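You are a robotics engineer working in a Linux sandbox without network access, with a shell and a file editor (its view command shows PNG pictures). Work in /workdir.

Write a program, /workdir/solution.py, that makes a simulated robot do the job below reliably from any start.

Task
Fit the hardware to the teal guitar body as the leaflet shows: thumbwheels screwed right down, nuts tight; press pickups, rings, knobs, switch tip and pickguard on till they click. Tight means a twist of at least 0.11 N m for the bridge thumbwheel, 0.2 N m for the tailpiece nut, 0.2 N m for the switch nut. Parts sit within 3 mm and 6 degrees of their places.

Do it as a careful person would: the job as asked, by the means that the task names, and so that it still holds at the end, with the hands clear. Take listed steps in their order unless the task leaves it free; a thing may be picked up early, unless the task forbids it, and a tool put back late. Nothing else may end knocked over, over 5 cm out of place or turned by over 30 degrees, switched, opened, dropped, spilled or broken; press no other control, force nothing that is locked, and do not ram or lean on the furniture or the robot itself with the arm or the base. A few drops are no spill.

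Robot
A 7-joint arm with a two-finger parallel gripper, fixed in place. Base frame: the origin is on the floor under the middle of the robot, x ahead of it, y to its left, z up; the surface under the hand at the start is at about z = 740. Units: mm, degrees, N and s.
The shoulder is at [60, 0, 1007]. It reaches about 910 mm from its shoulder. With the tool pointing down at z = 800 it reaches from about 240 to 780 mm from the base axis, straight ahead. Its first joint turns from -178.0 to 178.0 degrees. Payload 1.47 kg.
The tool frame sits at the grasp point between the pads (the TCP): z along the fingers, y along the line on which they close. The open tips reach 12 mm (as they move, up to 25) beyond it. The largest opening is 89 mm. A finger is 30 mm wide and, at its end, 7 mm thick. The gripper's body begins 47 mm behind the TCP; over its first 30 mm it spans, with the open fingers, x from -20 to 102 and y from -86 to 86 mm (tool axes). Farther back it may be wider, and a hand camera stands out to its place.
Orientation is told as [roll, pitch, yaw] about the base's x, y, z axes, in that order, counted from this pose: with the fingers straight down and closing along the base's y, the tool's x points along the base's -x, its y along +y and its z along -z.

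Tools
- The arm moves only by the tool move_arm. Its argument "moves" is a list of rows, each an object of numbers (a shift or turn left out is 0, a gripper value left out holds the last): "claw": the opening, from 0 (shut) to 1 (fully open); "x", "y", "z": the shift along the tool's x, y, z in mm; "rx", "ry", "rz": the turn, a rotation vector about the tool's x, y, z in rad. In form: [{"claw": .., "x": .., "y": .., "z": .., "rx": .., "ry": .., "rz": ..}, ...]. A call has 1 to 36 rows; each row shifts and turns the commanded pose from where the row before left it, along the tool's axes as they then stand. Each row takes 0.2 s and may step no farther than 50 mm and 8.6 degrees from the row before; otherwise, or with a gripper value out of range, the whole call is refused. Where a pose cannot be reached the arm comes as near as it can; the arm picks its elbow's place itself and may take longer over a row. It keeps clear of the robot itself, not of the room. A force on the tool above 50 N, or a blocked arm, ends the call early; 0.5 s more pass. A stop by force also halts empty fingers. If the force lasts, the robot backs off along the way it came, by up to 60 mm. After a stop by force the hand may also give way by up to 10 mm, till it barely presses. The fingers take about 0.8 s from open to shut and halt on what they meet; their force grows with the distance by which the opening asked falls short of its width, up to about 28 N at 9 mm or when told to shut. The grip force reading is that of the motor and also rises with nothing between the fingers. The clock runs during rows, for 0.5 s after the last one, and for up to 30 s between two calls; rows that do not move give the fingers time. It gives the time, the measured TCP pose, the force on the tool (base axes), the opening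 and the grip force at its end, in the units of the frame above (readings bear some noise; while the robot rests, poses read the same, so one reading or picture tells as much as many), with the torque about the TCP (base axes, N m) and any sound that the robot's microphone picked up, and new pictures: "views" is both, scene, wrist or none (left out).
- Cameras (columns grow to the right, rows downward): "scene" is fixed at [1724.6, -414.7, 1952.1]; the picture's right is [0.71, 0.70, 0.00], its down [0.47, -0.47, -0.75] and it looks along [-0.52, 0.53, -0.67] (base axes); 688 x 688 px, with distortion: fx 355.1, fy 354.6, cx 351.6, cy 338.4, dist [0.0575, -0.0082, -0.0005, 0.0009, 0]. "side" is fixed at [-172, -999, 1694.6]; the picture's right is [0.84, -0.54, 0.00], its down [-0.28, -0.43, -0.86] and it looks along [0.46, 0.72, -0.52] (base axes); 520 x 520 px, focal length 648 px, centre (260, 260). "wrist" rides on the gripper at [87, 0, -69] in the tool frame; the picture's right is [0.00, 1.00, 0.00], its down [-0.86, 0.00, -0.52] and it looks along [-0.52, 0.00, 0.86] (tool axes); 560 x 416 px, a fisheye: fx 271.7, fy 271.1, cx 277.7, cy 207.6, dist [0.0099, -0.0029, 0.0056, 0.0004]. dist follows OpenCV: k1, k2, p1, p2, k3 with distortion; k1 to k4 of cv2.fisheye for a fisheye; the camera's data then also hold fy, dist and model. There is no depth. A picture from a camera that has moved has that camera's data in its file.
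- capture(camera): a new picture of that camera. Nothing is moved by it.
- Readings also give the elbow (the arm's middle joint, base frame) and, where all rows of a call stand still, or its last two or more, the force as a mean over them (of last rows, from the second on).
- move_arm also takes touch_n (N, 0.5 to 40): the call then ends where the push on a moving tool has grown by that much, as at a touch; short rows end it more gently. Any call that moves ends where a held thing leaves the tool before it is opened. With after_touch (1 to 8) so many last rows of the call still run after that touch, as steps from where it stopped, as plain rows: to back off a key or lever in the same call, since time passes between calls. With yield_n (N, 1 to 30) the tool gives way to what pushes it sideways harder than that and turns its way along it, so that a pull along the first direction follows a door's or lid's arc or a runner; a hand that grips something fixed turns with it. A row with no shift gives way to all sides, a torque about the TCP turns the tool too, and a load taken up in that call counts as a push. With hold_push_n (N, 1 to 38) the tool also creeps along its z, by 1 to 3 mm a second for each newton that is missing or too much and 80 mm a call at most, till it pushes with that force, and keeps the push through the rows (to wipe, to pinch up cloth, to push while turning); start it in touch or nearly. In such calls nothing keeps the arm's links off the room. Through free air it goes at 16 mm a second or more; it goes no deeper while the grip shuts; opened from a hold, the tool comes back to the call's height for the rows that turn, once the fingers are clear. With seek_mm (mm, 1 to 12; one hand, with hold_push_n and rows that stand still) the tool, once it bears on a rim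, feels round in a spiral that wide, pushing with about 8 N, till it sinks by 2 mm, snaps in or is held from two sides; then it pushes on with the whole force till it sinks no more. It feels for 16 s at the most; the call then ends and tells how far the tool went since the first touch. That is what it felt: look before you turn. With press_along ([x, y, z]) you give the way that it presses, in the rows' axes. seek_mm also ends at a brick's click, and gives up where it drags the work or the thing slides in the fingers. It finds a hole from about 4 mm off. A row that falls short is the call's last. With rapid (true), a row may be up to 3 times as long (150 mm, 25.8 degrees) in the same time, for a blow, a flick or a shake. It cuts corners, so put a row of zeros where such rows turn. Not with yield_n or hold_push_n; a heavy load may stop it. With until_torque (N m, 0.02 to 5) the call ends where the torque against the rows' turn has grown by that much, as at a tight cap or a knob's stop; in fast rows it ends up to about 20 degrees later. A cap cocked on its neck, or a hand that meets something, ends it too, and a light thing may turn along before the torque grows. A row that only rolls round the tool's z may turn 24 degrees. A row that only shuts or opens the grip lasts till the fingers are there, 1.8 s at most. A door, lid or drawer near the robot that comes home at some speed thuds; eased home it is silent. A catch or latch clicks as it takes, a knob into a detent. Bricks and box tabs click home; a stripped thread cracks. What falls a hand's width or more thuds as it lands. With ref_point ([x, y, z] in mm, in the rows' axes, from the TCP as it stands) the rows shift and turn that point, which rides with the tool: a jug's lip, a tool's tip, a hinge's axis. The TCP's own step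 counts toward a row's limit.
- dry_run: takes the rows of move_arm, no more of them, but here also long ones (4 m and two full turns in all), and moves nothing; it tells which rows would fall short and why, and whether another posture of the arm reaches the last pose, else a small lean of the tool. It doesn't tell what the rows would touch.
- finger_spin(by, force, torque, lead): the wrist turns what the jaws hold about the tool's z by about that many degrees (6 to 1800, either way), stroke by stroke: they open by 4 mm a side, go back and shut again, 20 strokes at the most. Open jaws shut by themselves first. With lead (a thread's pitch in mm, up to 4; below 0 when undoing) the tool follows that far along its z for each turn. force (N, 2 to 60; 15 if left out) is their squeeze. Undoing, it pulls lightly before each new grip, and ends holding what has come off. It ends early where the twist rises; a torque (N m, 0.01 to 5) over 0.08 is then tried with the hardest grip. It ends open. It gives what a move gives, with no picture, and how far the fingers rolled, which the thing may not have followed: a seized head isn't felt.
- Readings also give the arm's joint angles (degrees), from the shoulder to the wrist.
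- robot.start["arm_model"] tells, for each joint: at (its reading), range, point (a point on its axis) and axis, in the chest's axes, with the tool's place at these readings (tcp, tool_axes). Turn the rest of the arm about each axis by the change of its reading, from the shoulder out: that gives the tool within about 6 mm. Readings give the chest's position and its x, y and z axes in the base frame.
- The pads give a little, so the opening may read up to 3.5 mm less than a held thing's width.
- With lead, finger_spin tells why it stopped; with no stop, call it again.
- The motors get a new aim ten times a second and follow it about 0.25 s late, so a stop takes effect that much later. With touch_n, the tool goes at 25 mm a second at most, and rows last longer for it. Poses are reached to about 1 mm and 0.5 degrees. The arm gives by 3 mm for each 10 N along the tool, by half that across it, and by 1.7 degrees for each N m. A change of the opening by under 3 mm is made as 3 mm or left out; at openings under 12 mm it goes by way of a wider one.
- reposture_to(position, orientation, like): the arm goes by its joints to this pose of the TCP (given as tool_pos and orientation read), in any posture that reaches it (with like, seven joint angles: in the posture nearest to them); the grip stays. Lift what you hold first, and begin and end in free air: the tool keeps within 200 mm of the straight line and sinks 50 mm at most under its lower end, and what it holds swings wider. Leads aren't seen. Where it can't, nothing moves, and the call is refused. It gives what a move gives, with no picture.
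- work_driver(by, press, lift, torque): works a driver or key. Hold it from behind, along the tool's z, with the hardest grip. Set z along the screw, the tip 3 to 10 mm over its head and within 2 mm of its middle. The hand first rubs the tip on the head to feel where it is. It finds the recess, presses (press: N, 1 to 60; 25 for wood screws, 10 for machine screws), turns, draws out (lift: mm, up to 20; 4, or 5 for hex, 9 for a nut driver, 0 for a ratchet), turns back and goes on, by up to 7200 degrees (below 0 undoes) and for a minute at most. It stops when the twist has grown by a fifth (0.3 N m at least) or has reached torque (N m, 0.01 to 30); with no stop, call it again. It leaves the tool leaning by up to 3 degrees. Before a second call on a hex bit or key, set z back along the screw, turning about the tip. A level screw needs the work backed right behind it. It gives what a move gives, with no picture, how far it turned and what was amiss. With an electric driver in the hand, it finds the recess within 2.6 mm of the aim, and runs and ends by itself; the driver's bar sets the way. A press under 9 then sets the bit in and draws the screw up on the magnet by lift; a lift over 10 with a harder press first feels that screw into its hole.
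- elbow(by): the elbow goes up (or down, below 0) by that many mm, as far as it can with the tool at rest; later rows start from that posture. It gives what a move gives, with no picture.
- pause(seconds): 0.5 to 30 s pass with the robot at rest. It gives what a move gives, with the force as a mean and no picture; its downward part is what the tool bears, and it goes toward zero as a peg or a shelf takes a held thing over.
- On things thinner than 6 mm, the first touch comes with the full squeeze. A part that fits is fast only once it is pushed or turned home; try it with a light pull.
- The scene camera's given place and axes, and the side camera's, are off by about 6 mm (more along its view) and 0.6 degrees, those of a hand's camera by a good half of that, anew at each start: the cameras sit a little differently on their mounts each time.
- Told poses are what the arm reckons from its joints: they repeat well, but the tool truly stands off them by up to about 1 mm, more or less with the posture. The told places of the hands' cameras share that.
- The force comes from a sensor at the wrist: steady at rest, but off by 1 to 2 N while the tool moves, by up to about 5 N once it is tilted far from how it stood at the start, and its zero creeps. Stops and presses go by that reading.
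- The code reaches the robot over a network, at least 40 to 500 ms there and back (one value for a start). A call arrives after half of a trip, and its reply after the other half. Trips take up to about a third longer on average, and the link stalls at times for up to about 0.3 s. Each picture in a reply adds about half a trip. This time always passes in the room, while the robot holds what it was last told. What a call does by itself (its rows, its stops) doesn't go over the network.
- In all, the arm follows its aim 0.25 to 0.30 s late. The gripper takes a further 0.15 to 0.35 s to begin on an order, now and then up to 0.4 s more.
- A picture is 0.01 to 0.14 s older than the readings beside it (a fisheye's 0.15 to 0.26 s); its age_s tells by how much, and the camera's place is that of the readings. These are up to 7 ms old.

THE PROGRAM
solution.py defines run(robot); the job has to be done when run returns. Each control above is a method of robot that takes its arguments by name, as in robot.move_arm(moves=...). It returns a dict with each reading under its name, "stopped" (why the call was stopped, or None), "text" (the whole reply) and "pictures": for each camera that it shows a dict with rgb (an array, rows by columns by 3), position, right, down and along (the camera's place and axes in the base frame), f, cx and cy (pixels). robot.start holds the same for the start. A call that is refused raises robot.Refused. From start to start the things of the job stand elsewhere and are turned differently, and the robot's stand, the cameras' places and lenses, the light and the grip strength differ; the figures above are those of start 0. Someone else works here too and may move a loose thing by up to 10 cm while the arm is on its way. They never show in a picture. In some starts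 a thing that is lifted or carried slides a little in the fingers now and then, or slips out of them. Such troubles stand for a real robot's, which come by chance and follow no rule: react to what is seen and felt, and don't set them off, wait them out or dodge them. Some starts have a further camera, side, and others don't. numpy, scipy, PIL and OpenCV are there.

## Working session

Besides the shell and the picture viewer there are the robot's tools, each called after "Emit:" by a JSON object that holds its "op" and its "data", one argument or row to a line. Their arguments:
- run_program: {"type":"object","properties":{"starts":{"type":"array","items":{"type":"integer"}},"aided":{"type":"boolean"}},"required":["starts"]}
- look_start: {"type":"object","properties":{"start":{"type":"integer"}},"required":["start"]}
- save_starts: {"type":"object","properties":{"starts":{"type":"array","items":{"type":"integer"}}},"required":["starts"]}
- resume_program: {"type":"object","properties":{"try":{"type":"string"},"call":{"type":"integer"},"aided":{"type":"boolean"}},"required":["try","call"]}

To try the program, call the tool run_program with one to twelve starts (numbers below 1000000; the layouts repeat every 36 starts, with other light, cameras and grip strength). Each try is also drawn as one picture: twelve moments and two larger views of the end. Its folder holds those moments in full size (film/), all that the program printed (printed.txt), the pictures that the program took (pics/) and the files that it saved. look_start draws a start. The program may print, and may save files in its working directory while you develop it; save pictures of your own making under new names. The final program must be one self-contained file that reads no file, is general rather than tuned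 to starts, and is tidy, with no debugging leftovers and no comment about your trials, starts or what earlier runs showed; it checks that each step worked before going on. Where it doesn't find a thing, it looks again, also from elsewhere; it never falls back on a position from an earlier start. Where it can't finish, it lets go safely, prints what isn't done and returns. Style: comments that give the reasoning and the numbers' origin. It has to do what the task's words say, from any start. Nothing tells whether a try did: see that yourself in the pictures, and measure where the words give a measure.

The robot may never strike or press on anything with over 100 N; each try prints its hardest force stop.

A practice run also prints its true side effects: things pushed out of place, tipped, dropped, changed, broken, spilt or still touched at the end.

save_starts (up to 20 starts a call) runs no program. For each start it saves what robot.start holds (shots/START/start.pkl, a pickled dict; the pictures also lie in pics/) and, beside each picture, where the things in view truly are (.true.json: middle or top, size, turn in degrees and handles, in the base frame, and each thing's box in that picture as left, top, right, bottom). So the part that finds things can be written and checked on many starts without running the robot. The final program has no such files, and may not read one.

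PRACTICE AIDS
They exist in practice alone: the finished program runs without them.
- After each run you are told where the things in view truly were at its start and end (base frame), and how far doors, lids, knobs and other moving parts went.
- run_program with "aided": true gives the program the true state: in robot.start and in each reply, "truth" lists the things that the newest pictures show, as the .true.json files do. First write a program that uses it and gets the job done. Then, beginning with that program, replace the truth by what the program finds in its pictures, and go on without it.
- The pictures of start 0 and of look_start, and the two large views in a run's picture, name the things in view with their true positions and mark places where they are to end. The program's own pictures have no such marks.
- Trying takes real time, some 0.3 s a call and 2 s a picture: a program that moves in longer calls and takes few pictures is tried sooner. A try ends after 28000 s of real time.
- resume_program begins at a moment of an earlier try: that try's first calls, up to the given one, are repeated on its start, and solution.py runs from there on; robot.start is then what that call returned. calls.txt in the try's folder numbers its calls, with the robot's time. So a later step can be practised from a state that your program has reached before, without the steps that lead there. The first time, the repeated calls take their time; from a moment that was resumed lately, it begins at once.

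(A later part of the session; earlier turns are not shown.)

View /workdir/runs/034_start2059/film.png

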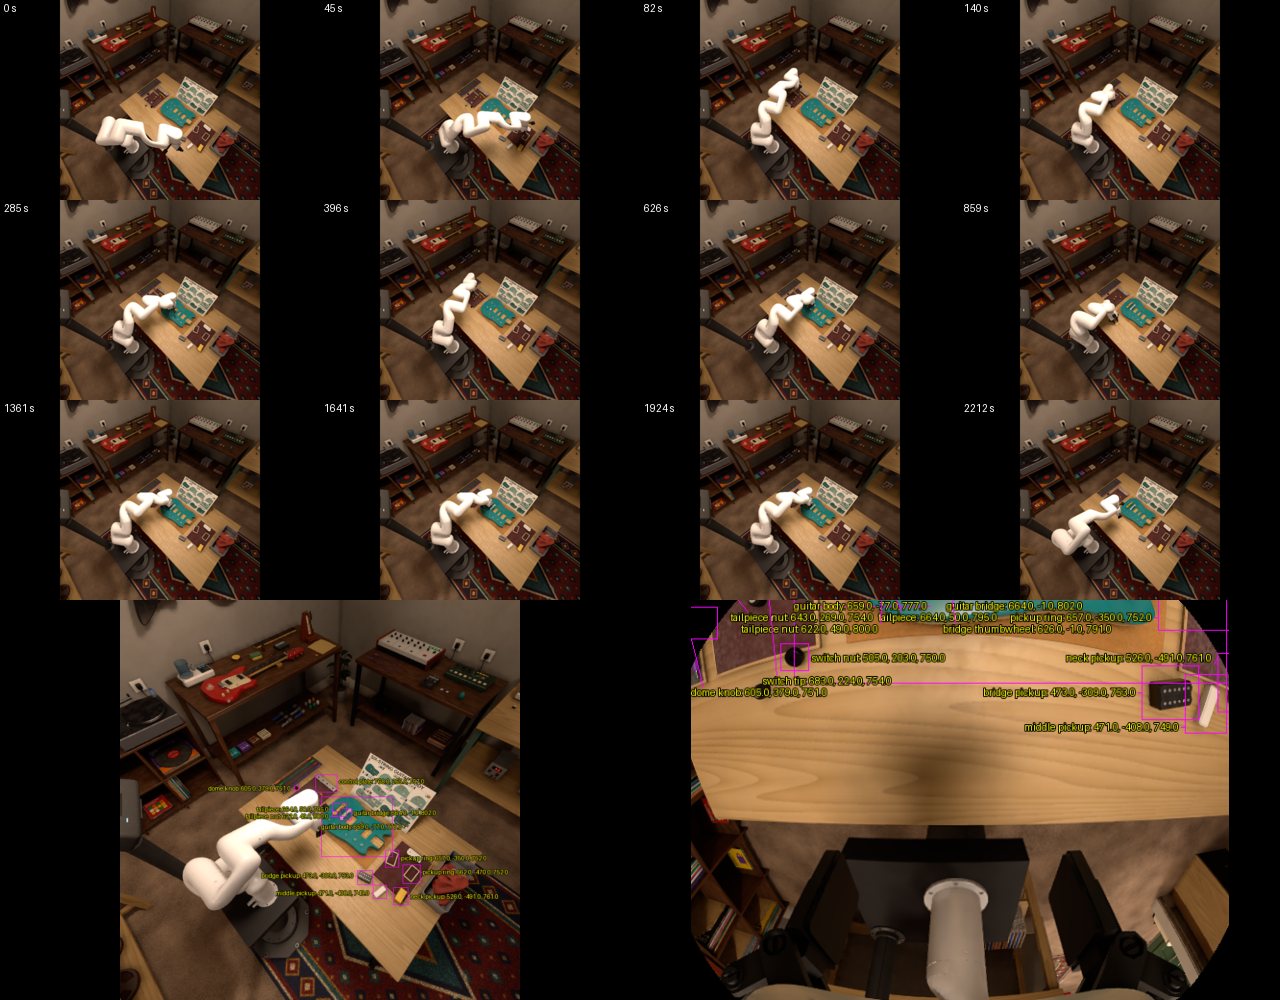

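```bash
cd /workdir; sed -n '420,520p' runs/034_start2059/calls.txt | awk '{printf "%s:%s:%s  ", $1,$2,substr($4,1,6)} END{print ""}' | fold -w 220; grep finger_spin runs/034_start2059/calls.txt | tr '\n' ';'; echo; grep finger_spin runs/034_start2061/calls.txt | tr '\n' ';'; echo;  grep finger_spin runs/033_start2040/calls.txt | tr '\n' ';'
cat > /tmp/a.py <<'E'
import cv2,numpy as np
ns=[230,261,272,283,296,315,326,357,424,447,457,468,490,492,494,511,513,743]
T=[]
for n in ns:
    im=cv2.imread(f'/workdir/runs/034_start2059/pics/{n:03d}_wrist.png')
    t=im[60:340,140:420].copy(); t=np.clip(t.astype(float)*1.4,0,255).astype(np.uint8); cv2.putText(t,str(n),(5,20),0,0.6,(0,255,255),2); T.append(t)
cv2.imwrite('/workdir/v/s.png',np.vstack([np.hstack(T[i:i+6]) for i in range(0,18,6)]))
E
python /tmp/a.py
```

```text
420:888.6:move_a  421:890.9:move_a  422:893.1:move_a  423:895.2:move_a  424:896.4:move_a  425:898.4:repost  426:899.6:move_a  427:901.3:move_a  428:901.5:captur  429:903.7:move_a  430:905.1:move_a  431:906.4:move_a  432:
907.7:move_a  433:910.0:move_a  434:911.7:move_a  435:913.3:move_a  436:914.6:move_a  437:916.0:move_a  438:917.4:move_a  439:918.7:move_a  440:921.2:move_a  441:922.5:move_a  442:985.9:finger  443:987.8:move_a  444:989.
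5:move_a  445:990.5:move_a  446:992.4:repost  447:993.7:move_a  448:993.9:captur  449:996.4:move_a  450:996.6:captur  451:999.0:move_a  452:999.1:captur  453:1001.5:move_a  454:1003.9:repost  455:1005.3:move_a  456:1008.
4:move_a  457:1009.8:move_a  458:1011.1:move_a  459:1012.5:move_a  460:1014.5:move_a  461:1015.9:move_a  462:1079.2:finger  463:1081.1:move_a  464:1082.8:move_a  465:1083.8:move_a  466:1085.7:repost  467:1087.1:move_a  4
68:1087.3:captur  469:1089.8:move_a  470:1090.0:captur  471:1092.5:move_a  472:1092.6:captur  473:1095.0:move_a  474:1096.7:repost  475:1098.0:move_a  476:1101.2:move_a  477:1102.5:move_a  478:1103.9:move_a  479:1105.2:m
ove_a  480:1107.3:move_a  481:1109.3:move_a  482:1173.4:finger  483:1175.6:move_a  484:1177.3:move_a  485:1178.2:move_a  486:1180.2:repost  487:1181.5:move_a  488:1181.7:captur  489:1184.2:move_a  490:1184.4:captur  491:
1186.8:move_a  492:1187.0:captur  493:1189.4:move_a  494:1191.0:repost  495:1192.3:move_a  496:1195.4:move_a  497:1196.8:move_a  498:1198.1:move_a  499:1199.5:move_a  500:1201.9:move_a  501:1203.2:move_a  502:1267.4:fing
er  503:1269.3:move_a  504:1271.0:move_a  505:1272.0:move_a  506:1273.9:repost  507:1275.3:move_a  508:1275.5:captur  509:1277.9:move_a  510:1278.3:captur  511:1280.7:move_a  512:1280.9:captur  513:1283.1:move_a  514:128
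4.7:repost  515:1286.1:move_a  516:1289.2:move_a  517:1290.5:move_a  518:1291.9:move_a  519:1293.2:move_a  520:1295.5:move_a  
98 246.7 s finger_spin;105 284.7 s finger_spin;215 518.4 s finger_spin;222 564.5 s finger_spin;442 985.9 s finger_spin;462 1079.2 s finger_spin;482 1173.4 s finger_spin;502 1267.4 s finger_spin;522 1360.9 s finger_spin;542 1454.4 s finger_spin;562 1547.3 s finger_spin;582 1640.9 s finger_spin;602 1733.9 s finger_spin;622 1826.7 s finger_spin;642 1920.4 s finger_spin;662 2013.6 s finger_spin;682 2107.1 s finger_spin;702 2200.6 s finger_spin;
114 272.9 s finger_spin;121 311.5 s finger_spin;205 532.7 s finger_spin;212 579.6 s finger_spin;407 982.6 s finger_spin;415 1060.4 s finger_spin;423 1117.4 s finger_spin;444 1163.8 s finger_spin;493 1312.6 s finger_spin;501 1390.1 s finger_spin;509 1440.2 s finger_spin;882 2165.2 s finger_spin;901 2271.4 s finger_spin;
90 231.8 s finger_spin;97 269.8 s finger_spin;169 454.9 s finger_spin;176 499.9 s finger_spin;300 771.8 s finger_spin;308 846.5 s finger_spin;316 904.4 s finger_spin;335 948.8 s finger_spin;383 1087.7 s finger_spin;391 1163.8 s finger_spin;399 1211.7 s finger_spin;872 2078.1 s finger_spin;879 2153.5 s finger_spin;886 2177.3 s finger_spin;
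```

View /workdir/v/s.png

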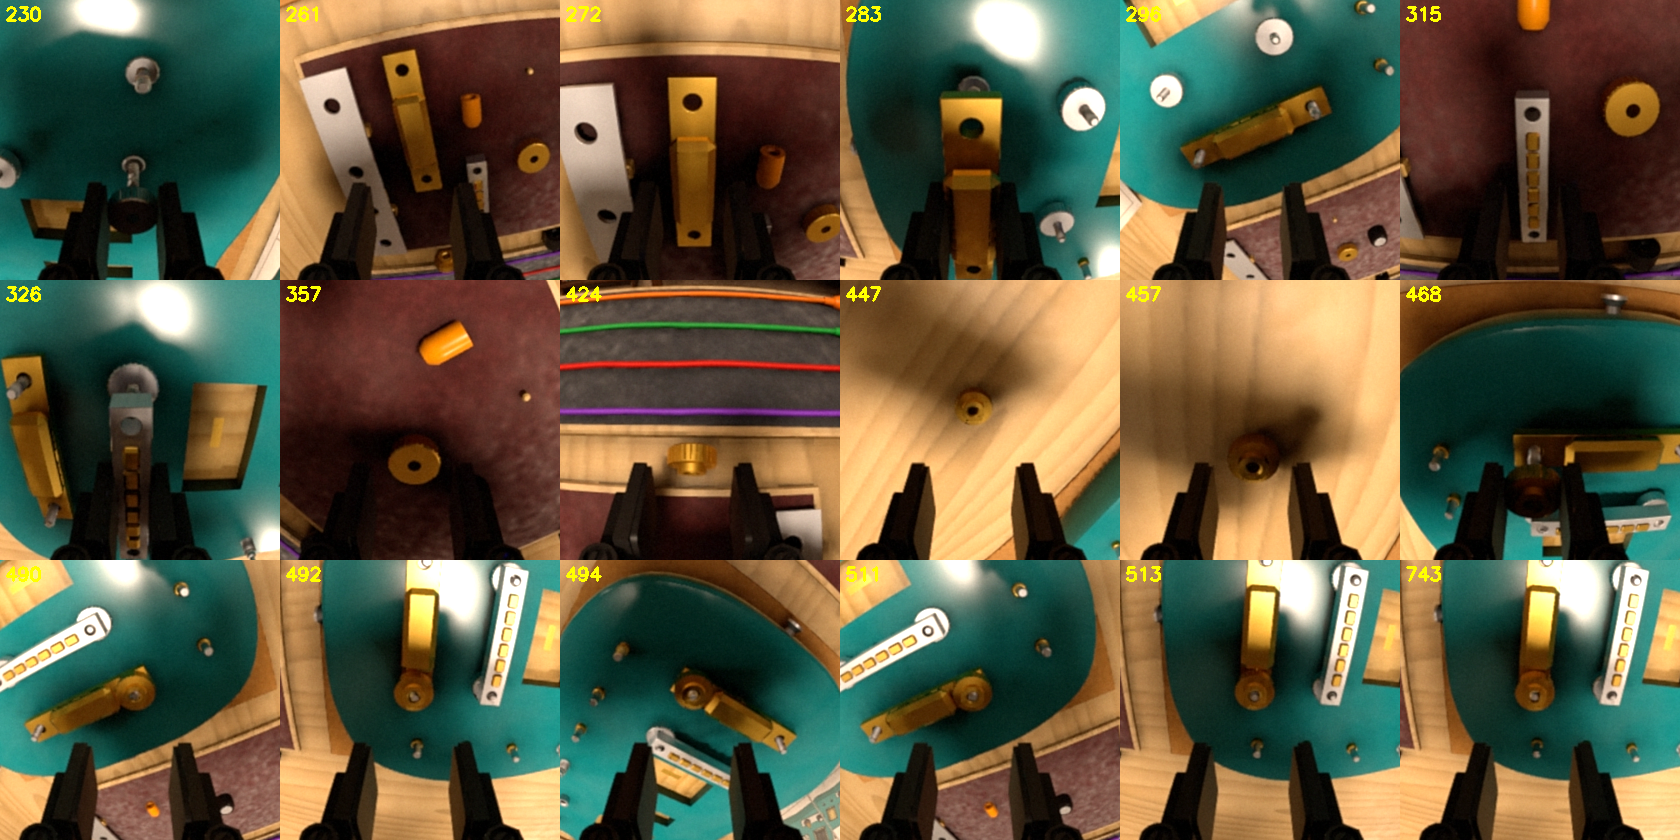

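```bash
cd /workdir; sed -n '440,640p' solution.py
```

```text
        T = nudged(T, step[:6])
        if eye:
            eye.mount = nudged(eye.mount, step[6:])
    quality = (clearness * size * np.exp(-0.5 * ((miss - J @ step) / 0.8) ** 2)).sum() / size.sum()
    return Fit(T, quality, (quality - 0.25) * size.sum())


# ---------------------------------------------------------------- The kit
# All sizes are measured on the kit itself, in close pictures and between the fingers.

POSTS = [(-37, 73), (37, 73)]                   # for the thumbwheels and the bridge
STUDS = [(-41, 123), (41, 123)]                 # for the tailpiece and its nuts
POTS = [(-94, 117), (-94, 77), (-94, 37)]       # for the knobs
SWITCH = (-94, -15)
SOCKETS = [(-79, -69), (-79, -117)]             # for the pickguard's pegs
CAVITIES = [(25, 39), (-32, 19), (-89, 39)]     # y and width of each, from the bridge to the neck; 71 long, 12 deep
OUTLINE = np.array([                            # of the body's top, to about 2 mm
    (-104, 167), (-128, 140), (-140, 90), (-133, 31), (-117, -28), (-113, -80), (-115, -124), (-107, -150),
    (-98, -160), (-68, -148), (-46, -153), (-30, -193), (-27, -194), (-25, -134), (27, -134), (28, -194),
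    (47, -164), (68, -166), (88, -190), (106, -183), (117, -137), (102, -46), (102, -23), (123, 49), (130, 87),
    (128, 116), (116, 147), (92, 170), (60, 182), (6, 189), (-52, 185), (-81, 178)], float)
GUARD = [(-44.5, 16), (-29, 22.5), (35, 18.5), (41, 10), (41, -16.5), (36, -21), (-35.5, -20.5), (-44, 9)]

# What stands on the body or is cut into it; the last marks are the screw holes in the neck pocket.
BODY = Shape(
    [rod(d, 0, h, at) for at in POSTS for d, h in ((5, 22), (10.5, 3))]
    + [rod(d, 0, h, at) for at in STUDS for d, h in ((6, 22), (14, 2.5))]
    + [rod(d, 0, h, at) for at in POTS for d, h in ((5.7, 17.5), (8.4, 5))]
    + [rod(d, 0, h, SWITCH) for d, h in ((9, 11), (6.5, 15), (4, 26))]
    + [rod(12.7, 0, 8.3, at) for at in SOCKETS],
    [(rect(71, w, 0, (0, y)), Z) for y, w in CAVITIES] + [disc(8.5, 8.3, at) for at in SOCKETS]
    + [disc(4, -11.5, (x, y)) for x in (-16, 16) for y in (-146, -181)])
STRAP_BUTTON = Shape([block(14, 18, -30, -12, (0, 196))])


def pickup(width, bevel, rows, pole):
    cover = np.r_[rect(64, width - 6, 0), block(70, width, 3, 24, cut=3),
                  rect(70 - 2 * bevel, width - 2 * bevel, 27.2, cut=3 - bevel)]
    return Shape([cover], [disc(pole, 27.6, (x, y)) for x in range(-25, 26, 10) for y in rows])


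SHAPES = {
    "thumbwheel": Shape([rod(22, 0, 8)], bores(4.7, 8)),
    "tailpiece nut": Shape([rod(14, 0, 4.5), rod(25, 4.5, 13.1)], bores(5.8, 13.1)),
    "switch nut": Shape([rod(25.9, 0, 8.8)], bores(10.5, 8.8)),
    "knob": Shape([np.r_[rod(21.9, 0, 15.2), circle(7.3, 18.6)]], [disc(7, 0, facing=-1)]),
    "switch tip": Shape([np.r_[rod(12, 0, 16), circle(3.5, 20)]], [disc(6, 0, facing=-1)]),
    "tailpiece": Shape([block(104, 20, 0, 7), np.r_[block(52, 20, 7, 13), rect(45.3, 13.2, 16.3)]],
                       bores(8, 7, [(-41, 0), (41, 0)])),
    "bridge": Shape([block(88, 14.1, 0, 11)] + [block(7.8, 5.9, 11, 13, (x, 0)) for x in range(-25, 26, 10)],
                    bores(6, 11, [(-37, 0), (37, 0)])),
    "bridge pickup": pickup(38, 1.4, (-9, 9), 4.9),
    "middle pickup": pickup(18.2, 3, (0,), 4.4),
    "neck pickup": pickup(38, 3, (-9, 9), 5.5),
    "ring": Shape([block(82.3, 5.6, 1, 8.5, (0, y)) for y in (-22.4, 22.4)]
                  + [block(5.6, 50.4, 1, 8.5, (x, 0)) for x in (-38.35, 38.35)]),
    "control plate": Shape([block(172, 32, 0, 3)], bores(10.4, 3, [(x, 0) for x in (68, 28, -12, -64)])),
    "pickguard": Shape([[(x, y, z) for x, y in GUARD for z in (0, 3)]] + [rod(4.5, -7.7, 0, (x, 0)) for x in (-24, 24)],
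                       [disc(4.5, 3, (x, 0)) for x in (-24, 24)]),
}
COLOURS = {"thumbwheel": "pale", "tailpiece nut": "gold", "switch nut": "plain", "knob": "plain",
           "switch tip": "orange", "tailpiece": "gold", "bridge": "pale gold", "bridge pickup": "plain",
           "middle pickup": "pale", "neck pickup": "gold", "ring": "cream", "control plate": "pale", "pickguard": "pale"}
ROUND = ("thumbwheel", "switch nut", "tailpiece nut", "knob", "switch tip")
TWO_FACED = ("thumbwheel", "switch nut")   # these look alike from above and below, but go on one way up only
# The two 3 mm plates wait on stilts in their trays, with their lowest points this far above the felt.
STILTS = {"control plate": 8, "pickguard": 4.5}
# How a part may lie: turns from upright about its own x (its length, or a diameter), also when it leans on something.
RESTS = collections.defaultdict(lambda: (0, 15, 90, 180), {
    "thumbwheel": (0, 20, 40, 65, 90), "switch nut": (0, 20, 40, 65, 90),
    "tailpiece nut": (0, 20, 40, 65, 90, 115, 155, 180), "knob": (0, 20, 40, 70, 90, 110, 155, 180),
    "switch tip": (0, 70, 90, 110, 180), "middle pickup": (0, 20, 70, 90, 110, 180),
    "ring": (0, 12, 40, 70, 90), "control plate": (0, -18, 18, -35, 35), "pickguard": (0, -20, 20, 180)})
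# Where the pads may bear: the closing axis (None: any diameter), the width, and two corners of the middle plane.
# The holds along z serve only to move a part that lies on its side.
HOLDS = {
    "thumbwheel": [(None, 22, (0, 0, 0), (0, 0, 8)), (Z, 8, (-7, -7, 4), (7, 7, 4))],
    "tailpiece nut": [(None, 25, (0, 0, 4.5), (0, 0, 13)), (Z, 13, (-5, -5, 6.5), (5, 5, 6.5))],
    "switch nut": [(None, 26, (0, 0, 0), (0, 0, 8.8)), (Z, 8.8, (-9, -9, 4.4), (9, 9, 4.4))],
    "knob": [(None, 22, (0, 0, 0), (0, 0, 15)), (Z, 18.6, (-5, -5, 9.3), (5, 5, 9.3))],
    "switch tip": [(None, 12, (0, 0, 0), (0, 0, 16)), (Z, 20, (-2, -2, 10), (2, 2, 10))],
    "tailpiece": [(Y, 20, (-26, 0, 0), (26, 0, 13)), (Y, 20, (-52, 0, 0), (52, 0, 7)),
                  (Z, 16.3, (-22, -6, 8.1), (22, 6, 8.1))],
    "bridge": [(Y, 14, (-44, 0, 0), (44, 0, 11)), (Z, 12.5, (-44, -7, 6.2), (44, 7, 6.2))],
    "bridge pickup": [(Y, 38, (-32, 0, 3), (32, 0, 24)), (X, 70, (0, -16, 3), (0, 16, 24))],
    "middle pickup": [(Y, 18, (-32, 0, 3), (32, 0, 24)), (X, 70, (0, -6, 3), (0, 6, 24))],
    "neck pickup": [(Y, 38, (-32, 0, 3), (32, 0, 24)), (X, 70, (0, -16, 3), (0, 16, 24))],
    "ring": [(Y, 50.3, (-41, 0, 1), (41, 0, 8.5)), (X, 82.3, (0, -25, 1), (0, 25, 8.5))],
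    "control plate": [(Y, 32, (-86, 0, 0), (86, 0, 3))],
    "pickguard": [(Y, 41.5, (-29, 0, 0), (35, 0, 3))],
}

# A part's place on the body, and the turns that it may have there. Heights are those of its underside over the
# body's top. z: at home; on: on its post or in its cavity, before any screwing or pressing; entry: the highest
# at which it can catch on the way down.
Seat = collections.namedtuple("Seat", "kind at yaws z on entry how")
ANY, BOTH = range(0, 360, 30), (0, 180)
STEPS = (   # in the leaflet's order
    [Seat("thumbwheel", at, ANY, 3, 6.3, 22, "screw") for at in POSTS]
    + [Seat("tailpiece", (0, 123), BOTH, 2.5, 2.5, 22, "lay"), Seat("bridge", (0, 73), BOTH, 11, 11, 22, "lay")]
    + [Seat("tailpiece nut", at, ANY, 9.5, 17, 22, "screw") for at in STUDS]
    + [Seat(name + " pickup", (0, y), BOTH, -11.7, -10.3, 0, "press")
       for name, (y, _) in zip(("bridge", "middle", "neck"), CAVITIES)]
    + [Seat("ring", (0, y), BOTH, 0.5, 2, 15.3, "press") for y, _ in CAVITIES[::2]]
    + [Seat("control plate", (-94, 49), (90,), 0, 0, 26, "lay"), Seat("switch nut", SWITCH, ANY, 3, 9, 26, "screw")]
    + [Seat("knob", at, ANY, 5.7, 8, 17.5, "press") for at in POTS]
    + [Seat("switch tip", SWITCH, ANY, 17.5, 23, 26, "press"), Seat("pickguard", (-79, -93), (90,), 8.8, 10, 21, "press")])
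# The twist that the task asks for (N m), and the height that the fingertips go down to for turning. At a tailpiece nut
# they are meant to stop short of it, on the hump that they have to sweep over: the nut ends only 3.8 mm above that.
SCREWS = {"thumbwheel": (0.11, 3.0), "tailpiece nut": (0.2, 17.0), "switch nut": (0.2, 4.8)}

# A part as it is seen: quality is that of its fit, hue the share of it that has its colour, merit ranks rival poses.
Part = collections.namedtuple("Part", "kind T quality hue merit", defaults=(1, 1, 1))


def census(parts):
    return collections.Counter(part.kind for part in parts)


def middle(part):
    return apply(part.T, SHAPES[part.kind].middle)


def seat_pose(seat, z, yaw=None):
    """A part's pose on the body, at a height over its seat."""
    return pose((*seat.at, z), turn(Z, seat.yaws[0] if yaw is None else yaw))


def turned_over(kind, T):
    """The pose in which a part fills the same space, upside down."""
    return T @ pose(2 * SHAPES[kind].middle * (0, 1, 1), turn(X, 180))


def stood_up(T, pivot):
    """The pose, turned upright about a point of its own."""
    R = align(T[:3, 2], Z) @ T[:3, :3]
    return pose(apply(T, pivot) - R @ pivot, R)


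def clashes(part, others):
    """Whether a fifth of the part lies in or right at one of the others, or the other way round."""
    def within(a, b):
        core = apply(inv(b.T) @ a.T, SHAPES[a.kind].core)
        return np.mean(np.max([s.depth(core) for s in SHAPES[b.kind].solids], 0) > -1) > 0.2

    return any(within(part, other) or within(other, part) for other in others)


# ---------------------------------------------------------------- The arm

DOWN = np.diag([-1.0, 1.0, -1.0])   # the tool's axes at orientation (0, 0, 0)
WIDEST = 89.0
# Corners of the gripper's body, the camera and the wrist, in the tool frame.
HAND = np.r_[rect(122, 172, -47, (41, 0)), rect(170, 172, -80, (40, 0)), rect(110, 110, -260)]
CRUISE = 835.0   # above this the hand moves freely: the fitted switch tip and the rim of the box end at 822


class Trouble(Exception):
    """A step that did not work."""


class Lost(Trouble):
    """A thing is not found, though it was looked for from several places."""


class Slip(Trouble):
    """The held part has left the fingers."""


class Stuck(Trouble):
    """A part doesn't come up under a light pull."""


class Refusal(Trouble):
    """The robot has refused a call."""


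def tool_axes(yaw, tilt=0.0):
    """Fingers down, turned by yaw; a tilt above 0 raises the camera's side."""
    return turn(Z, yaw) @ DOWN @ turn(Y, tilt)


def rows_between(start, end, step):
    """Rows of move_arm for a straight line, each of at most `step` mm and 8 degrees."""
    spin, shift = rotvec(start[:3, :3].T @ end[:3, :3]), (end[:3, 3] - start[:3, 3]) @ start[:3, :3]
    count = int(max(1, np.ceil(np.linalg.norm(shift) / step), np.ceil(np.degrees(np.linalg.norm(spin)) / 8)))
    return [row(np.r_[shift @ cv2.Rodrigues(spin * k / count)[0], spin] / count) for k in range(count)]


def row(step):
    return dict(zip(("x", "y", "z", "rx", "ry", "rz"), map(float, step)))


class Arm:
    """Moves to poses in the base frame, and keeps track of what the hand holds, hears and meets."""

    def __init__(self, robot):
        self.robot, self.last, self.eye = robot, robot.start, Eye()
        model, chest = robot.start["arm_model"], np.array(robot.start["chest position"])
        self.points, self.axes = np.array(model["point"]) + chest, unit(np.array(model["axis"], float))
        self.rest, self.limits = np.array(model["at"]), np.array(model["range"])
```

```bash
cd /workdir; grep -n "^class \|^def \|    def " solution.py | awk -F'def |class ' '{printf "%s%s | ", $1, $2}' | sed 's/([^|]*|/|/g; s/  */ /g' | fold -w 220; grep -n "TWO_FACED\|turned_over" solution.py; ls dev
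```

```text
30:turn| 35:rotvec| 39:pose| 45:inv| 49:apply| 53:shifted| 58:nudged| 63:nudge_between| 68:gap| 73:unit| 77:angle| 81:align| 89:ramp| 96:circle| 101:rect| 109:block| 113:rod| 117:disc| 122:bores| 127:Solid: | 130: __init
__| 144: depth| 148: hides| 163:Shape: | 169: __init__| 188: hides| 195: facing| 201: seen_from| 206:joined| 212:finger_reach| 218:finger_shape| 229:fingertips| 242:Eye: | 245: __init__| 251:log_colour| 257:share| 290:sa
mple| 299:Picture: | 302: __init__| 311: tool| 315: camera| 319: soft| 324: tint| 337: directions| 343: project| 352: clear| 366:edge_terms| 405:stiffness| 411:fit| 475:pickup| 555:census| 559:middle| 563:seat_pose| 568:
turned_over| 573:stood_up| 579:clashes| 581: within| 597:Trouble| 601:Lost| 605:Slip| 609:Stuck| 613:Refusal| 617:tool_axes| 622:rows_between| 629:row| 633:Arm: | 636: __init__| 650: told| 655: T| 660: q| 664: width| 668
: force| 671: forward| 681: posture| 708: reaches| 717: call| 731: forget_load| 734: bumped| 740: look| 743: grip| 746: move| 754: shift| 757: withdraw| 761: settle| 768: feel| 779: lowest| 784: raised| 796: clear| 801: 
reposture| 812: swing| 835: azimuth| 838: travel| 852: orbit| 886:hand_room| 906:hand_fits| 910:Grasp: | 913: __init__| 916: room| 920: holds| 930: bite| 933: best| 939: slant| 945:grasps| 987:judge| 1007:plausible| 1012
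:in_shade| 1017:refit| 1023:lies| 1035:rough_poses| 1040: flat_index| 1068:search| 1082:poles| 1091:screw_heads| 1101:right_way_up| 1106: marked| 1114:footings| 1119:cells| 1124:read| 1129:patch| 1135:grown| 1139:closed|
 1143:opened| 1148:regions| 1153:paint| 1162:without| 1170:mosaic| 1190:wood_colour| 1197:zones| 1213:likely_spots| 1229:best_views| 1236:identify| 1262:draw_body| 1272:match_body| 1284:still_there| 1289:on_the_body| 129
3:Scene: | 1296: __init__| 1306: placed| 1309: assembly| 1312: whole| 1316: wanted| 1319: drop| 1322: find_body| 1338: fit_body| 1352: follow_body| 1364: survey| 1400: places| 1415: chart_land| 1432: heights| 1440: obsta
cles| 1447: clearing| 1453: rivals| 1463: close_look| 1495: locate| 1513: distrust| 1519: tick_off| 1529:next_lies| 1550:Hand: | 1553: __init__| 1559: plan| 1584: pick| 1619: take_up| 1622: measure| 1641: release| 1645: 
set_down| 1654: clear| 1670: regrasp| 1698: lane| 1732: slide| 1752: make_room| 1771: fetch| 1805:Job: | 1810: __init__| 1816: height| 1820: put_on| 1826: tool_at| 1852: straddle| 1866: screw| 1892: turn_down| 1899: push
| 1917: push_top| 1933: press| 1952: lay| 1961: inspect| 1980: fit_part| 2019: assemble| 2024: park| 2031:run| 504:TWO_FACED = ("thumbwheel", "switch nut")   # these look alike from above and below, but go on one way up only
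568:def turned_over(kind, T):
1111:    return max((T, turned_over(kind, T)), key=marked)
1491:        if kind in TWO_FACED:
1492:            return best._replace(T=max((best.T, turned_over(kind, best.T)), key=lambda T: T[:3, 2] @ part.T[:3, 2]))
1895:        self.scene.loose.insert(0, Part(seat.kind, turned_over(seat.kind, T) if seat.kind in TWO_FACED else T))
__pycache__
build.py
buildlog.py
cam.py
core0.py
dbg.py
dbgs.py
ed.py
evall.py
evclose.py
evs.py
evslip.py
exp2.py
exp3.py
harness.py
lab.py
lg.sh
mock.py
offline.py
p1_geom.py
p2_shape.py
p3_pic.py
p4_parts.py
p5_arm.py
p6_grasp.py
p7_find.py
p8_scene.py
p9_job.py
raw.py
replay.py
resurvey.py
stress.py
sumlog.py
```

```bash
cd /workdir; sed -n '984,1113p' solution.py; sed -n '1450,1803p' solution.py
```

```text
GRID = np.stack(np.meshgrid(np.arange(250, 900, CELL), np.arange(-640, 640, CELL), indexing="ij"), -1)


def judge(pics, kind, found, floors=None):
    """A fit as a Part: its edges must show, its inside must have the part's colour, and it must rest on a floor."""
    core, hues, darkest = apply(found.T, SHAPES[kind].core), [], 1.0
    for pic in pics:
        pixels = pic.project(core)
        tint = sample(pic.tint, pixels)[pic.clear(core, pixels)]
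        if len(tint):
            hues += list(share(COLOURS[kind], tint))
            darkest = min(darkest, np.percentile(tint[:, 2], 25))
    hue = float(np.mean(hues)) if hues else 0.0
    if COLOURS[kind] == "plain":
        # Black parts mirror the lamp and may look grey, but not from all sides.
        hue *= 0.6 + 0.4 * ramp(darkest, -0.6, -1.3)
    merit = found.evidence * hue ** 2
    if floors is not None:
        foot = apply(found.T, SHAPES[kind].points)[:, 2].min()
        merit *= 0.2 + 0.8 * ramp(max(min(floors) - foot, foot - max(floors)), 5, 2)
    return Part(kind, found.T, found.quality, hue, merit)


def plausible(part):
    """Whether a match may be the part. A glossy one mirrors the bench, so clear edges make up for some of the colour."""
    return part.hue > 0.2 and part.quality > LIKELY + 0.6 * max(0.4 - part.hue, 0)


def in_shade(part):
    """Whether a poor match may be down to the hand's shade, in which a black part on dark felt shows hardly an edge."""
    return COLOURS[part.kind] == "plain" and part.hue > 0.85


def refit(pics, kind, T, floors=None):
    """The part, fitted from a pose that is right to some 4 mm and 10 degrees."""
    return judge(pics, kind, fit(pics, SHAPES[kind], T, (4, 3, 2, 2), (4, 4, 4, 10, 10, 10)), floors)


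@functools.lru_cache(None)
def lies(kind):
    """Orientations to try, so close together that no corner moves by over 4.5 mm between two."""
    radius = np.linalg.norm(SHAPES[kind].points[:, :2], axis=1).max()
    found = []
    for tilt in RESTS[kind]:
        count = 20 * np.sin(np.radians(tilt)) + 1 if kind in ROUND else 2 * np.pi * radius / 4.5
        half = kind not in ROUND and kind not in STILTS and tilt % 180 == 0   # both ends are alike
        yaws = np.linspace(0, 180 if half else 360, int(count / (1 + half)), endpoint=False)
        found += [turn(Z, yaw) @ turn(X, tilt) for yaw in yaws]
    return found


def rough_poses(pics, kind, spot, floors, radius, slopes):
    """For each way to lie, the pose near a spot whose edges and colour best match the pictures; the best first.

    Over so short a way a shift of the part only shifts its picture, so each orientation is projected but once.
    """
    def flat_index(pixels):
        return (np.round(pixels) @ (1, COLUMNS)).astype(int)

    shape, steps = SHAPES[kind], np.arange(-radius, radius + 0.1, 2.0 if radius < 12 else 3.0)
    shifts = np.stack(np.meshgrid(steps, steps, np.subtract(floors, floors[0])), -1).reshape(-1, 3)
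    centre, views, scored = np.r_[spot[:2], floors[0] + 8], [], []
    for pic in pics:
        hue = share(COLOURS[kind], pic.tint)
        edges = pic.directions * (0.3 + 0.7 * cv2.dilate(hue, np.ones((5, 5))))
        views.append((pic, hue.ravel(), edges.ravel(), flat_index(pic.project(centre + shifts) - pic.project(centre))[:, None]))
    for level, slope in itertools.product(lies(kind), slopes):
        R = turn(np.cross(Z, level[:, 0]), slope) @ level
        T = pose(np.r_[spot[:2], floors[0] - ((shape.points - shape.middle) @ level[2]).min()] - R @ shape.middle, R)
        by_edges = by_hue = 0
        for pic, hue, edges, moved in views:
            shown = shape.facing(apply(inv(T), pic.camera[:3, 3]))
            few = shown[::len(shown) // 70 + 1]
            points = np.r_[shape.points[few], shape.points[few] + 0.1 * shape.spans[few], shape.core[:30]]
            pixels, ahead, core = np.split(pic.project(apply(T, points)), [len(few), 2 * len(few)])
            along = np.conj((unit(ahead - pixels) @ (1, 1j)) ** 2).astype(np.complex64)
            weight = np.linalg.norm(shape.spans[shown], axis=1).sum() ** 0.5 / len(few)
            by_edges -= (edges.take(flat_index(pixels) + moved, mode="clip") @ along).real * weight
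            by_hue += hue.take(flat_index(core) + moved, mode="clip").mean(1)
        score = by_edges * by_hue ** 2
        scored.append((score.max(), shifted(T, shifts[score.argmax()])))
    return [T for _, T in sorted(scored, key=lambda pair: -pair[0])]


def search(pics, kind, spot, floors, radius, keep=6, slopes=(0,)):
    """Fits of a part that lies near a spot on one of the floors, the best first."""
    # The best rough poses are fitted, and the best of each other tilt as well.
    seeds = rough_poses(pics, kind, spot, floors, radius, slopes)
    tilts = [round(T[2, 2], 1 if any(slopes) else 2) for T in seeds]
    floors = (BENCH, max(floors)) if any(slopes) else floors
    parts = [refit(pics, kind, T, floors) for k, T in enumerate(seeds) if k < keep or tilts[:k].count(tilts[k]) < keep // 3]
    # A fit can lock on to a neighbouring edge, so the best one is shaken and fitted again unless it is hopeless.
    if max(part.quality * part.hue for part in parts) >= 0.25:
        for step in np.random.default_rng(0).normal(size=(2 * keep, 6)) * (2, 2, 3, 0.1, 0.1, 0.05):
            parts.append(refit(pics, kind, nudged(max(parts, key=lambda part: part.merit).T, step), floors))
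    return sorted(parts, key=lambda part: -part.merit)


def poles(pics, kind, T):
    """How strongly a pickup's row of poles, 10 mm apart, shows on the face that is its top at T; in each picture of it."""
    for pic, y, z in itertools.product(pics, (0,) if kind == "middle pickup" else (-9, 9), (26.6, 27.1, 27.6, 28.1, 28.6)):
        line = apply(T, [(x, y, z) for x in range(-30, 31, 5)])
        if unit(pic.camera[:3, 3] - line[6]) @ T[:3, 2] > 0.15:
            light = sample(pic.tint, pic.project(line))[:, 2]
            yield abs(np.median(light[1::2] - (light[:-1:2] + light[2::2]) / 2))


def screw_heads(pics, T):
    """How much darker than the frame a ring's corners are on the face that is its top at T; in each picture of it."""
    for pic, corner in itertools.product(pics, rect(76.7, 44.8, 8.5)):
        points = apply(T, np.r_[corner + rect(1.4, 1.4, 0), [corner, corner * (0.83, 1, 1), corner * (1, 0.71, 1)]])
        pixels = pic.project(points)
        if unit(pic.camera[:3, 3] - points[0]) @ T[:3, 2] > 0.3 and pic.clear(points, pixels).all():
            light = sample(pic.tint, pixels)[:, 2]
            yield light[5:].mean() - light[:5].min()


def right_way_up(pics, kind, T):
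    """Of the two poses in which a pickup or ring fills the same space, the one whose top bears the marks.

    A face that no picture shows gets a contrast just between that of a bare face and a marked one.
    """
    def marked(U):
        if kind == "ring":
            return np.median(list(screw_heads(pics, U)) or 0.23)
        return max(poles(pics, kind, U), default=0.5 if kind == "bridge pickup" else 0.07)

    return max((T, turned_over(kind, T)), key=marked)


        score = room - 0.15 * np.linalg.norm((GRID - (400, 0)) * (6, 1), axis=2)
        return np.r_[GRID[np.unravel_index(score.argmax(), score.shape)], BENCH]

    def rivals(self, pics, part):
        """Sure matches farther off, since that of a long part may be a mere overlap with where it has been moved to."""
        found = [part]
        if part.quality < SURE:
            found += search(pics, part.kind, middle(part), footings(part.kind, (BENCH, MAT, TRAY)), 39)
        # Its sides, and a row of saddles or poles, match nearly as well when it is off by whole steps of 10 mm.
        T = max(found, key=lambda p: p.merit).T
        found += [refit(pics, part.kind, T @ pose(step * X)) for step in (-30, -20, -10, 10, 20, 30)]
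        return [p for p in found if p.quality > SURE and not clashes(p, self.loose)]

    def close_look(self, part):
        """The part's pose from close by, or None if it isn't there any more."""
        point, kind, shape = middle(part), part.kind, SHAPES[part.kind]
        pics = self.arm.orbit(point)
        # It may have rolled or tipped, so it is searched for afresh; but the pose that is known has its say, too.
        slope = 90 - angle(part.T[:3, 0], Z) if kind not in ROUND else 0
        if 6 < abs(slope) < 45:
            level = align(part.T[:3, 0], part.T[:3, 0] * (1, 1, 0)) @ part.T[:3, :3]
            floors = point[2] + ((shape.points - shape.middle) @ level[2]).min() + np.array((-5, 0, 5))
            found = search(pics, kind, point, floors, 21, slopes=(-slope, 0, slope))
        else:
            foot = apply(part.T, shape.points)[:, 2].min()
            floors = footings(kind, (BENCH, MAT, TRAY)) if foot < TRAY + 4 else np.add(foot, (-4, 0, 4))
            found = search(pics, kind, point, floors, 10)
        if kind not in ROUND:
            found += self.rivals(pics, found[0])
        known = max((refit(pics, kind, shifted(part.T, by)) for by in (0 * Z, *rect(7, 7, 0))), key=lambda p: p.quality)
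        placed = self.placed()
        best = max([p for p in found if not clashes(p, placed)] + [known], key=lambda p: p.merit)
        # In the hand's shade a part may lose all of its colour, so clear edges alone bear out a known pose.
        sound = [p for p in (best, known) if plausible(p) or p is known and p.quality > SURE]
        if not sound and in_shade(known) and part.quality > SURE:
            return part._replace(quality=known.quality)   # the look from higher up stands, till the fingers tell
        if not sound or clashes(best, placed):
            return None
        best = max(sound, key=lambda p: p.quality) if known.quality > SURE else sound[0]
        if kind.endswith(("pickup", "ring")):
            return best._replace(T=right_way_up(pics, kind, best.T))
        if kind in TWO_FACED:
            return best._replace(T=max((best.T, turned_over(kind, best.T)), key=lambda T: T[:3, 2] @ part.T[:3, 2]))
        return best

    def locate(self, kind):
        """A loose part of this kind, seen from close by. The bench is looked over again when none is where it was."""
        for attempt in range(5):
            if attempt or self.stale:
                self.survey(kind)
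            # One that surely lies on the body goes first, since it is in the way there.
            ours = [p for p in self.loose if p.kind == kind]
            for part in sorted(ours, key=on_the_body, reverse=True):
                self.drop(part)
                found = self.close_look(part)
                if found:
                    self.loose.insert(0, found)
                    return found
                self.duds.append(part)
                if on_the_body(part):
                    break   # it has rolled off, and has to be found before another goes on
        raise Lost(f"no loose {kind} is found")

    def distrust(self, kind):
        """Has the next look search for a rival to the part of this kind that was last tried."""
        if self.loose and self.loose[0].kind == kind:
            self.duds.append(self.loose.pop(0))
        self.stale = True

    def tick_off(self, seat):
        """Notes a part as fitted, and forgets what was noted on the way there."""
        self.fitted.append((seat.kind, seat_pose(seat, seat.z)))
        wanted, home = self.wanted(), self.placed()[-1:]
        self.loose = [p for p in self.loose if p.kind in wanted and not clashes(p, home)]
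        self.duds, self.arm.bumps = [], []


# ---------------------------------------------------------------- Taking and turning parts

def next_lies(part):
    """The lies that get a part upright or one step nearer to that, the best first.

    Each is a list of the part's directions that may point up, with their costs.
    """
    up = part.T[:3, :3].T @ Z
    tilt, side = angle(up, Z), unit(up * (1, 1, 0)) if abs(up[2]) < 0.995 else Y
    if tilt <= 45:
        return [[(Z, 0)]]
    # A part that is let go within 12 degrees of upright settles by itself.
    upright = [(Z, 0), (turn(np.cross(Z, side), 12) @ Z, 1.5)]
    # One move turns a part by 120 degrees at most, so one that is upside down goes on its side first.
    if part.kind in ROUND:
        return [upright, [(turn(Z, a) @ side, 0) for a in (ANY if tilt > 160 else (0,))]]
    if not part.kind.endswith("pickup"):
        # A slim one can also be set on one end, past the plumb, and falls the rest of the way.
        upright += [(turn(Y, a) @ Z, abs(a) / 10) for a in (-70, -55, -35, 35, 55, 70)]
    on_end, on_side = [(X, 0), (-X, 0)], [(Y, 0), (-Y, 0)]
    return [upright] + [on_end] * (part.kind in ("bridge", "tailpiece")) + [on_side] * (part.kind not in STILTS)


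class Hand:
    """Gets hold of parts however they lie."""

    def __init__(self, arm, scene):
        self.arm, self.scene = arm, scene
        self.kind = self.grasp = None   # of the part that is held
        self.H = None                   # its pose in the tool frame
        self.source = None              # the tool's pose when it took the part

    def plan(self, part, targets, leans, least_bite):
        """The best grasp that suits both the part as it lies and one of the targets, and that target; or None.

        The targets are (pose, extra cost). No grasp costs less than its slant and 0.4, which ends the search early.
        """
        P, reaches, best, most = part.T, self.arm.reaches, None, 30.0
        here, there = self.scene.obstacles(middle(part), part), self.scene.obstacles(targets[0][0][:3, 3], part)
        options = [(min(g.slant(P, D) + extra for D, extra in targets), g) for g in grasps(part.kind, P, leans)]
        for least, g in sorted(options, key=lambda option: option[0]):
            if least + 0.4 >= most:
                break
            # The fingers open by 8 mm more than the part's width, or by 4 where room is short.
            wide, narrow = g.room(P, here, 8), g.room(P, here, 4)
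            room, play = (wide, 8) if g.best(wide, 8)[1] > min(g.best(narrow, 4)[1] - 0.5, 5) else (narrow, 4)
            grasp, bite, cost = g.best(room, play)
            if bite < least_bite or least + cost >= most or not reaches(P @ grasp.G @ pose(-8 * Z)):
                continue
            for D, extra in targets:
                if g.slant(P, D) + extra + cost < most:
                    grasp, bite, both = g.best(np.minimum(room, g.room(D, there, 4)), play)
                    total = g.slant(P, D) + extra + both
                    if bite >= least_bite and total < most and reaches(D @ grasp.G) and reaches(P @ grasp.G):
                        best, most = (grasp, D), total - 0.02
        return best

    def pick(self, part, planned):
        """Takes a part and lifts it; a look, the way down, the width and a light pull each have to be right."""
        arm, kind, T = self.arm, part.kind, part.T @ planned.G
        width, play = planned.width, planned.play
        arm.grip(width + play)
        arm.travel(T @ pose(-25 * Z))
        # Someone may have moved it meanwhile. The fingers hide some of it, so half its former match will do.
        pics = [arm.look()]
        still = judge(pics, kind, fit(pics, SHAPES[kind], part.T, (4, 3, 2, 2), (1, 1, 0.5, 2, 2, 2)))
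        if still.quality < 0.45 * part.quality and not in_shade(still):
            raise Trouble(f"the {kind} is no longer where it was")
        arm.settle(T @ pose(-25 * Z))
        short = arm.feel(T)
        on_floor = not hand_fits(shifted(T, -2 * Z), width, play, self.scene.obstacles(middle(part), part))
        if planned.bite < 4.5 and short < 1.5 and on_floor:
            # A shallow hold on a floor needs the last millimetre: the tips go down till they touch.
            arm.feel(shifted(T, -2 * Z), step=1, force=2)
            arm.shift(0.3 * Z)
        grasp = Grasp(inv(part.T) @ arm.T, width, planned.faces, play=play)
        if short > 2 and grasp.bite < min(0.6 * planned.bite, 4):
            raise arm.bumped(f"the fingers don't get round the {kind}")
        arm.grip(0)
        if not -3.5 < arm.width - width < 2.5:   # the pads give by up to 3.5 mm
            arm.grip(width + play)
            raise Trouble(f"the fingers didn't close on the {kind}'s sides")
        self.scene.drop(part)
        self.kind, self.grasp, self.source, arm.held = kind, grasp, arm.T, arm.width
        # The pads draw the part into their middle.
        H = inv(grasp.G)
        self.take_up(shifted(H, -apply(H, grasp.faces.mean((0, 1)))[1] * Y))
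        if arm.feel(shifted(arm.T, 25 * Z), step=10, force=8) > 10:   # far more than a part weighs
            self.release(play)
            raise Stuck(f"the {kind} is stuck")
        arm.clicked = False

    def take_up(self, H):
        self.H, self.arm.load = H, apply(H, SHAPES[self.kind].points)

    def measure(self, pic):
        """Fits the held part in a picture. It can slide and turn only in the plane of the pads."""
        shape, T, axes = SHAPES[self.kind], pic.tool @ self.H, pic.tool[:3, :3]
        found = fit([pic], shape, T, (4, 3, 2, 2), (1, 0.4, 0.4, 0.3, 0.5, 0.7), axes)
        # It slides under its weight, by up to the pads' depth; a post may push it aside or tip it.
        seeds = [shifted(T, axes @ shift) for shift in (0 * Z, 4 * Z, 8 * Z, 12 * Z, 4 * X, -4 * X)]
        pads = pic.tool @ pose(18 * Z)
        seeds += [pads @ pose(R=turn(Y, tip)) @ inv(pads) @ T for tip in (-40, -20, 20, 40)]
        slid = max((fit([pic], shape, seed, (8, 6, 4, 3, 2, 2), (4, 0.4, 4, 0.3, 8, 0.7), axes) for seed in seeds),
                   key=lambda f: f.quality)
        # One picture tells depth poorly, so a slide is believed only if it matches much better.
        found = slid if slid.quality > 1.3 * found.quality + 0.05 else found
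        if found.quality < 0.3:
            raise Trouble(f"the {self.kind} isn't seen where the fingers took it")
        self.take_up(inv(pic.tool) @ found.T)
        # After a long slide the hold is too shallow and too uncertain to go on with.
        if np.any(np.greater(gap(T, found.T), (7, 15))):
            raise Trouble(f"the {self.kind} has slid too far in the fingers")

    def release(self, play):
        self.arm.forget_load()
        self.arm.grip(self.grasp.width + play)

    def set_down(self, T, play):
        """Lowers the held part, with the tool going to T, till it touches, and lets go."""
        arm = self.arm
        arm.travel(shifted(T, 15 * Z))
        arm.feel(shifted(T, -4 * Z), step=2, force=2)
        self.scene.loose.insert(0, Part(self.kind, arm.T @ self.H))
        self.release(play)
        arm.withdraw()

    def clear(self):
        """After trouble: puts back what is held, and draws the open fingers away. Returns whether it put one back."""
        arm, put_back = self.arm, False
        if arm.held:
            try:
                self.set_down(self.source, self.grasp.play)
                put_back = True
            except Trouble as trouble:
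                print(trouble)
                self.scene.stale = True
        if arm.held:
            self.release(8)
        if arm.lowest(arm.T) < CRUISE - 15:
            arm.withdraw()
        return put_back

    def regrasp(self, part, in_the_open=False):
        """Stands a part that leans, lies or can't be held well upright on the bare bench, or gets it nearer to that.

        Returns whether there was a way to take it. A shallow bite is tried only where there is no deeper one.
        """
        shape, spot, choices = SHAPES[part.kind], self.scene.clearing(), next_lies(part)
        up = part.T[:3, :3].T @ Z
        for least_bite, choice in itertools.product((2.8, 1.8, 0.8), choices):
            # Merely moving a part that lies on its side in the open is the last resort.
            if least_bite > 1 and in_the_open and up[2] < 0.7 and any(top @ up > 0.97 for top, _ in choice):
                continue
            turns = [(turn(Z, yaw) @ align(top, Z), extra) for top, extra in choice for yaw in ANY]
            if part.kind in ROUND and choice is not choices[0]:
                # The hand leans farthest to the left and right, so the part's axis had best lie that way for the next move.
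                turns = [(R, extra + 3 * abs(R[0, 2])) for R, extra in turns]
            # A thin part may be let go 4 mm up, which leaves room for the fingertips.
            targets = [(pose(spot - (R @ shape.middle) * (1, 1, 0) + (fall - (shape.points @ R[2]).min()) * Z, R),
                        extra + fall / 2) for R, extra in turns for fall in ((0, 4) if part.kind in STILTS else (0,))]
            plan = self.plan(part, targets, range(-180, 180, 5), least_bite)
            if plan:
                self.pick(part, plan[0])
                self.set_down(plan[1] @ inv(self.H), 10)
                if choice is choices[0]:
                    T = self.scene.loose[0].T
                    self.scene.loose[0] = part._replace(T=stood_up(T, shape.points[(shape.points @ T[2, :3]).argmin()]))
                return True
        return False

    def lane(self, part, least_gain):
        """The best way to slide a part with the shut fingers to where it has more room, by least_gain mm; or None.

        Returns the tool's pose at the start, the way to go, and whether the fingers drag the part by its top.
        """
        centre, corners, chart = middle(part), apply(part.T, SHAPES[part.kind].points), self.scene.heights(part)
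        level, top = corners[:, 2].min() + 3, corners[:, 2].max()
        room = np.minimum(ndimage.distance_transform_edt(chart < level) * CELL, 55)   # 55 mm is all that the hand needs
        points = np.dstack([GRID, chart])[chart > level]
        points = points[np.abs(points[:, :2] - centre[:2]).max(1) < 420]
        summit = corners[corners[:, 2] > top - 1.5].mean(0) - centre
        # A drag takes a part with a level top along; one that lies or leans may only roll or rock.
        doubt = 0 if abs(part.T[2, 2]) > 0.97 else 6
        best, most = None, read(room, centre) + least_gain
        for yaw, side, sense in itertools.product(range(0, 360, 15), (0, -3, 3, -6, 6), (1, -1)):
            # The camera trails or leads, whichever the wrist allows. The fingers are 30 mm wide: for a push they
            # come down 4 mm behind the part, for a drag on its top or 9 mm ahead of that.
            R = tool_axes(yaw)
            way = sense * R[:, 0]
            reach = (corners - centre) @ way
            for drag, offset, cost in ((False, (reach.min() - 19) * way, 2), (True, summit, doubt),
                                       (True, summit + 9 * way, doubt + 1)):
                start = pose(np.r_[(centre + offset + side * R[:, 1])[:2], (top if drag else level) + finger_reach(0)], R)
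                for length in (0, *range(14, 100 if drag else 300, 14)):
                    T, there = shifted(start, length * way), centre + (length - 4 * (not drag)) * way
                    # It may step down from a tray or the plate, but not off the body or into a cavity.
                    if (not 330 < there[0] < 780 or length and not level - 13 < read(chart, there + reach.max() * way) < level
                            or not hand_fits(T, 0, 0, points[np.abs(points[:, :2] - T[:2, 3]).max(1) < 160])):
                        break
                    gain = read(room, there) - length / 20 - abs(side) / 3 - cost
                    if length and gain > most and self.arm.reaches(T) and self.arm.reaches(start):
                        best, most = (start, length * way, drag), gain
        return best

    def slide(self, part, least_gain):
        """Slides a part that is hemmed in to where it has more room. Returns whether there was a lane for that."""
        arm, lane = self.arm, self.lane(part, least_gain)
        if lane is None:
            return False
        start, way, drag = lane
        arm.grip(0)
        arm.travel(shifted(start, 25 * Z))
        if arm.feel(shifted(start, -3 * drag * Z), step=2, force=2) > 2 + 4 * drag:
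            raise arm.bumped(f"the fingers don't get at the {part.kind}")
        if drag:
            arm.shift(-1.2 * Z)   # some 4 N, by the arm's give
        arm.feel(shifted(arm.T, way), step=4, force=6)
        moved = (arm.T[:3, 3] - start[:3, 3]) * (1, 1, 0)
        back = 0 * Z if drag else -3.5 * unit(moved)
        self.scene.drop(part)
        self.scene.loose.insert(0, part._replace(T=shifted(part.T, moved + back)))
        arm.move(shifted(arm.T, back), shifted(arm.T, back + 25 * Z), step=10)
        return True

    def make_room(self, part):
        """For a part that can't be taken: slides it into the open, or moves a neighbour away, or at least shifts it."""
        scene, core = self.scene, apply(part.T, SHAPES[part.kind].core)
        if self.slide(part, 6):
            return
        for other in scene.loose[1:]:
            if other.kind not in STILTS and cdist(core, apply(other.T, SHAPES[other.kind].core)).min() < 25:
                scene.drop(other)
                found = scene.close_look(other)
                if found:
                    scene.loose.append(found)
                    if self.regrasp(found):
                        return
                scene.stale |= not found
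        if not self.slide(part, -15):
            self.arm.bumps = []   # they bar more than was in the way
            scene.distrust(part.kind)
            raise Trouble(f"the {part.kind} can't be taken as it lies")

    def fetch(self, seat):
        """Takes the part for a seat, held so that it can go on; returns the pose on the body to bring it to."""
        shape, thin, in_the_open = SHAPES[seat.kind], seat.kind in STILTS, False
        for attempt in range(6):
            part = self.scene.locate(seat.kind)
            B, upright = self.scene.B, stood_up(part.T, shape.middle)
            # A fit tells heights to about 2 mm, so a lesser slope is taken for none.
            level = np.abs(apply(upright, shape.points) - apply(part.T, shape.points))[:, 2].max() < 2.2
            if level:
                part = self.scene.loose[0] = part._replace(T=upright)
            if level or thin and part.T[2, 2] > 0.85:
                # A thin part may be let go a little above its place, once it is on its posts.
                falls = range(0, 9 if seat.how == "lay" else 5, 2) if thin else (0,)
                z = seat.z if seat.how == "press" else seat.on
                targets = [(B @ seat_pose(seat, z + fall, yaw), fall / 4) for yaw in seat.yaws for fall in falls]
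                # The plates lie so far out that the hand has to lean. Other parts are held straight, and are
                # first moved into the open if the bite would be shallow.
                leans, least_bite = (range(-55, 56, 5), 0.8) if thin else ((0,), 1.5 if attempt else 2.8)
                plan = self.plan(part, targets, leans, least_bite)
                if plan:
                    self.pick(part, plan[0])
                    return inv(B) @ plan[1]
                if in_the_open:
                    # Nothing hems it in here, so what bars the way is at the seat, or is only thought to be there.
                    self.arm.bumps, self.scene.stale = [], True
                    raise Trouble(f"the way to the {seat.kind}'s seat is barred")
            in_the_open = self.regrasp(part, in_the_open)
            if not in_the_open:
                self.make_room(part)
        raise Trouble(f"the {seat.kind} doesn't come to stand upright")


# ---------------------------------------------------------------- Fitting parts
```

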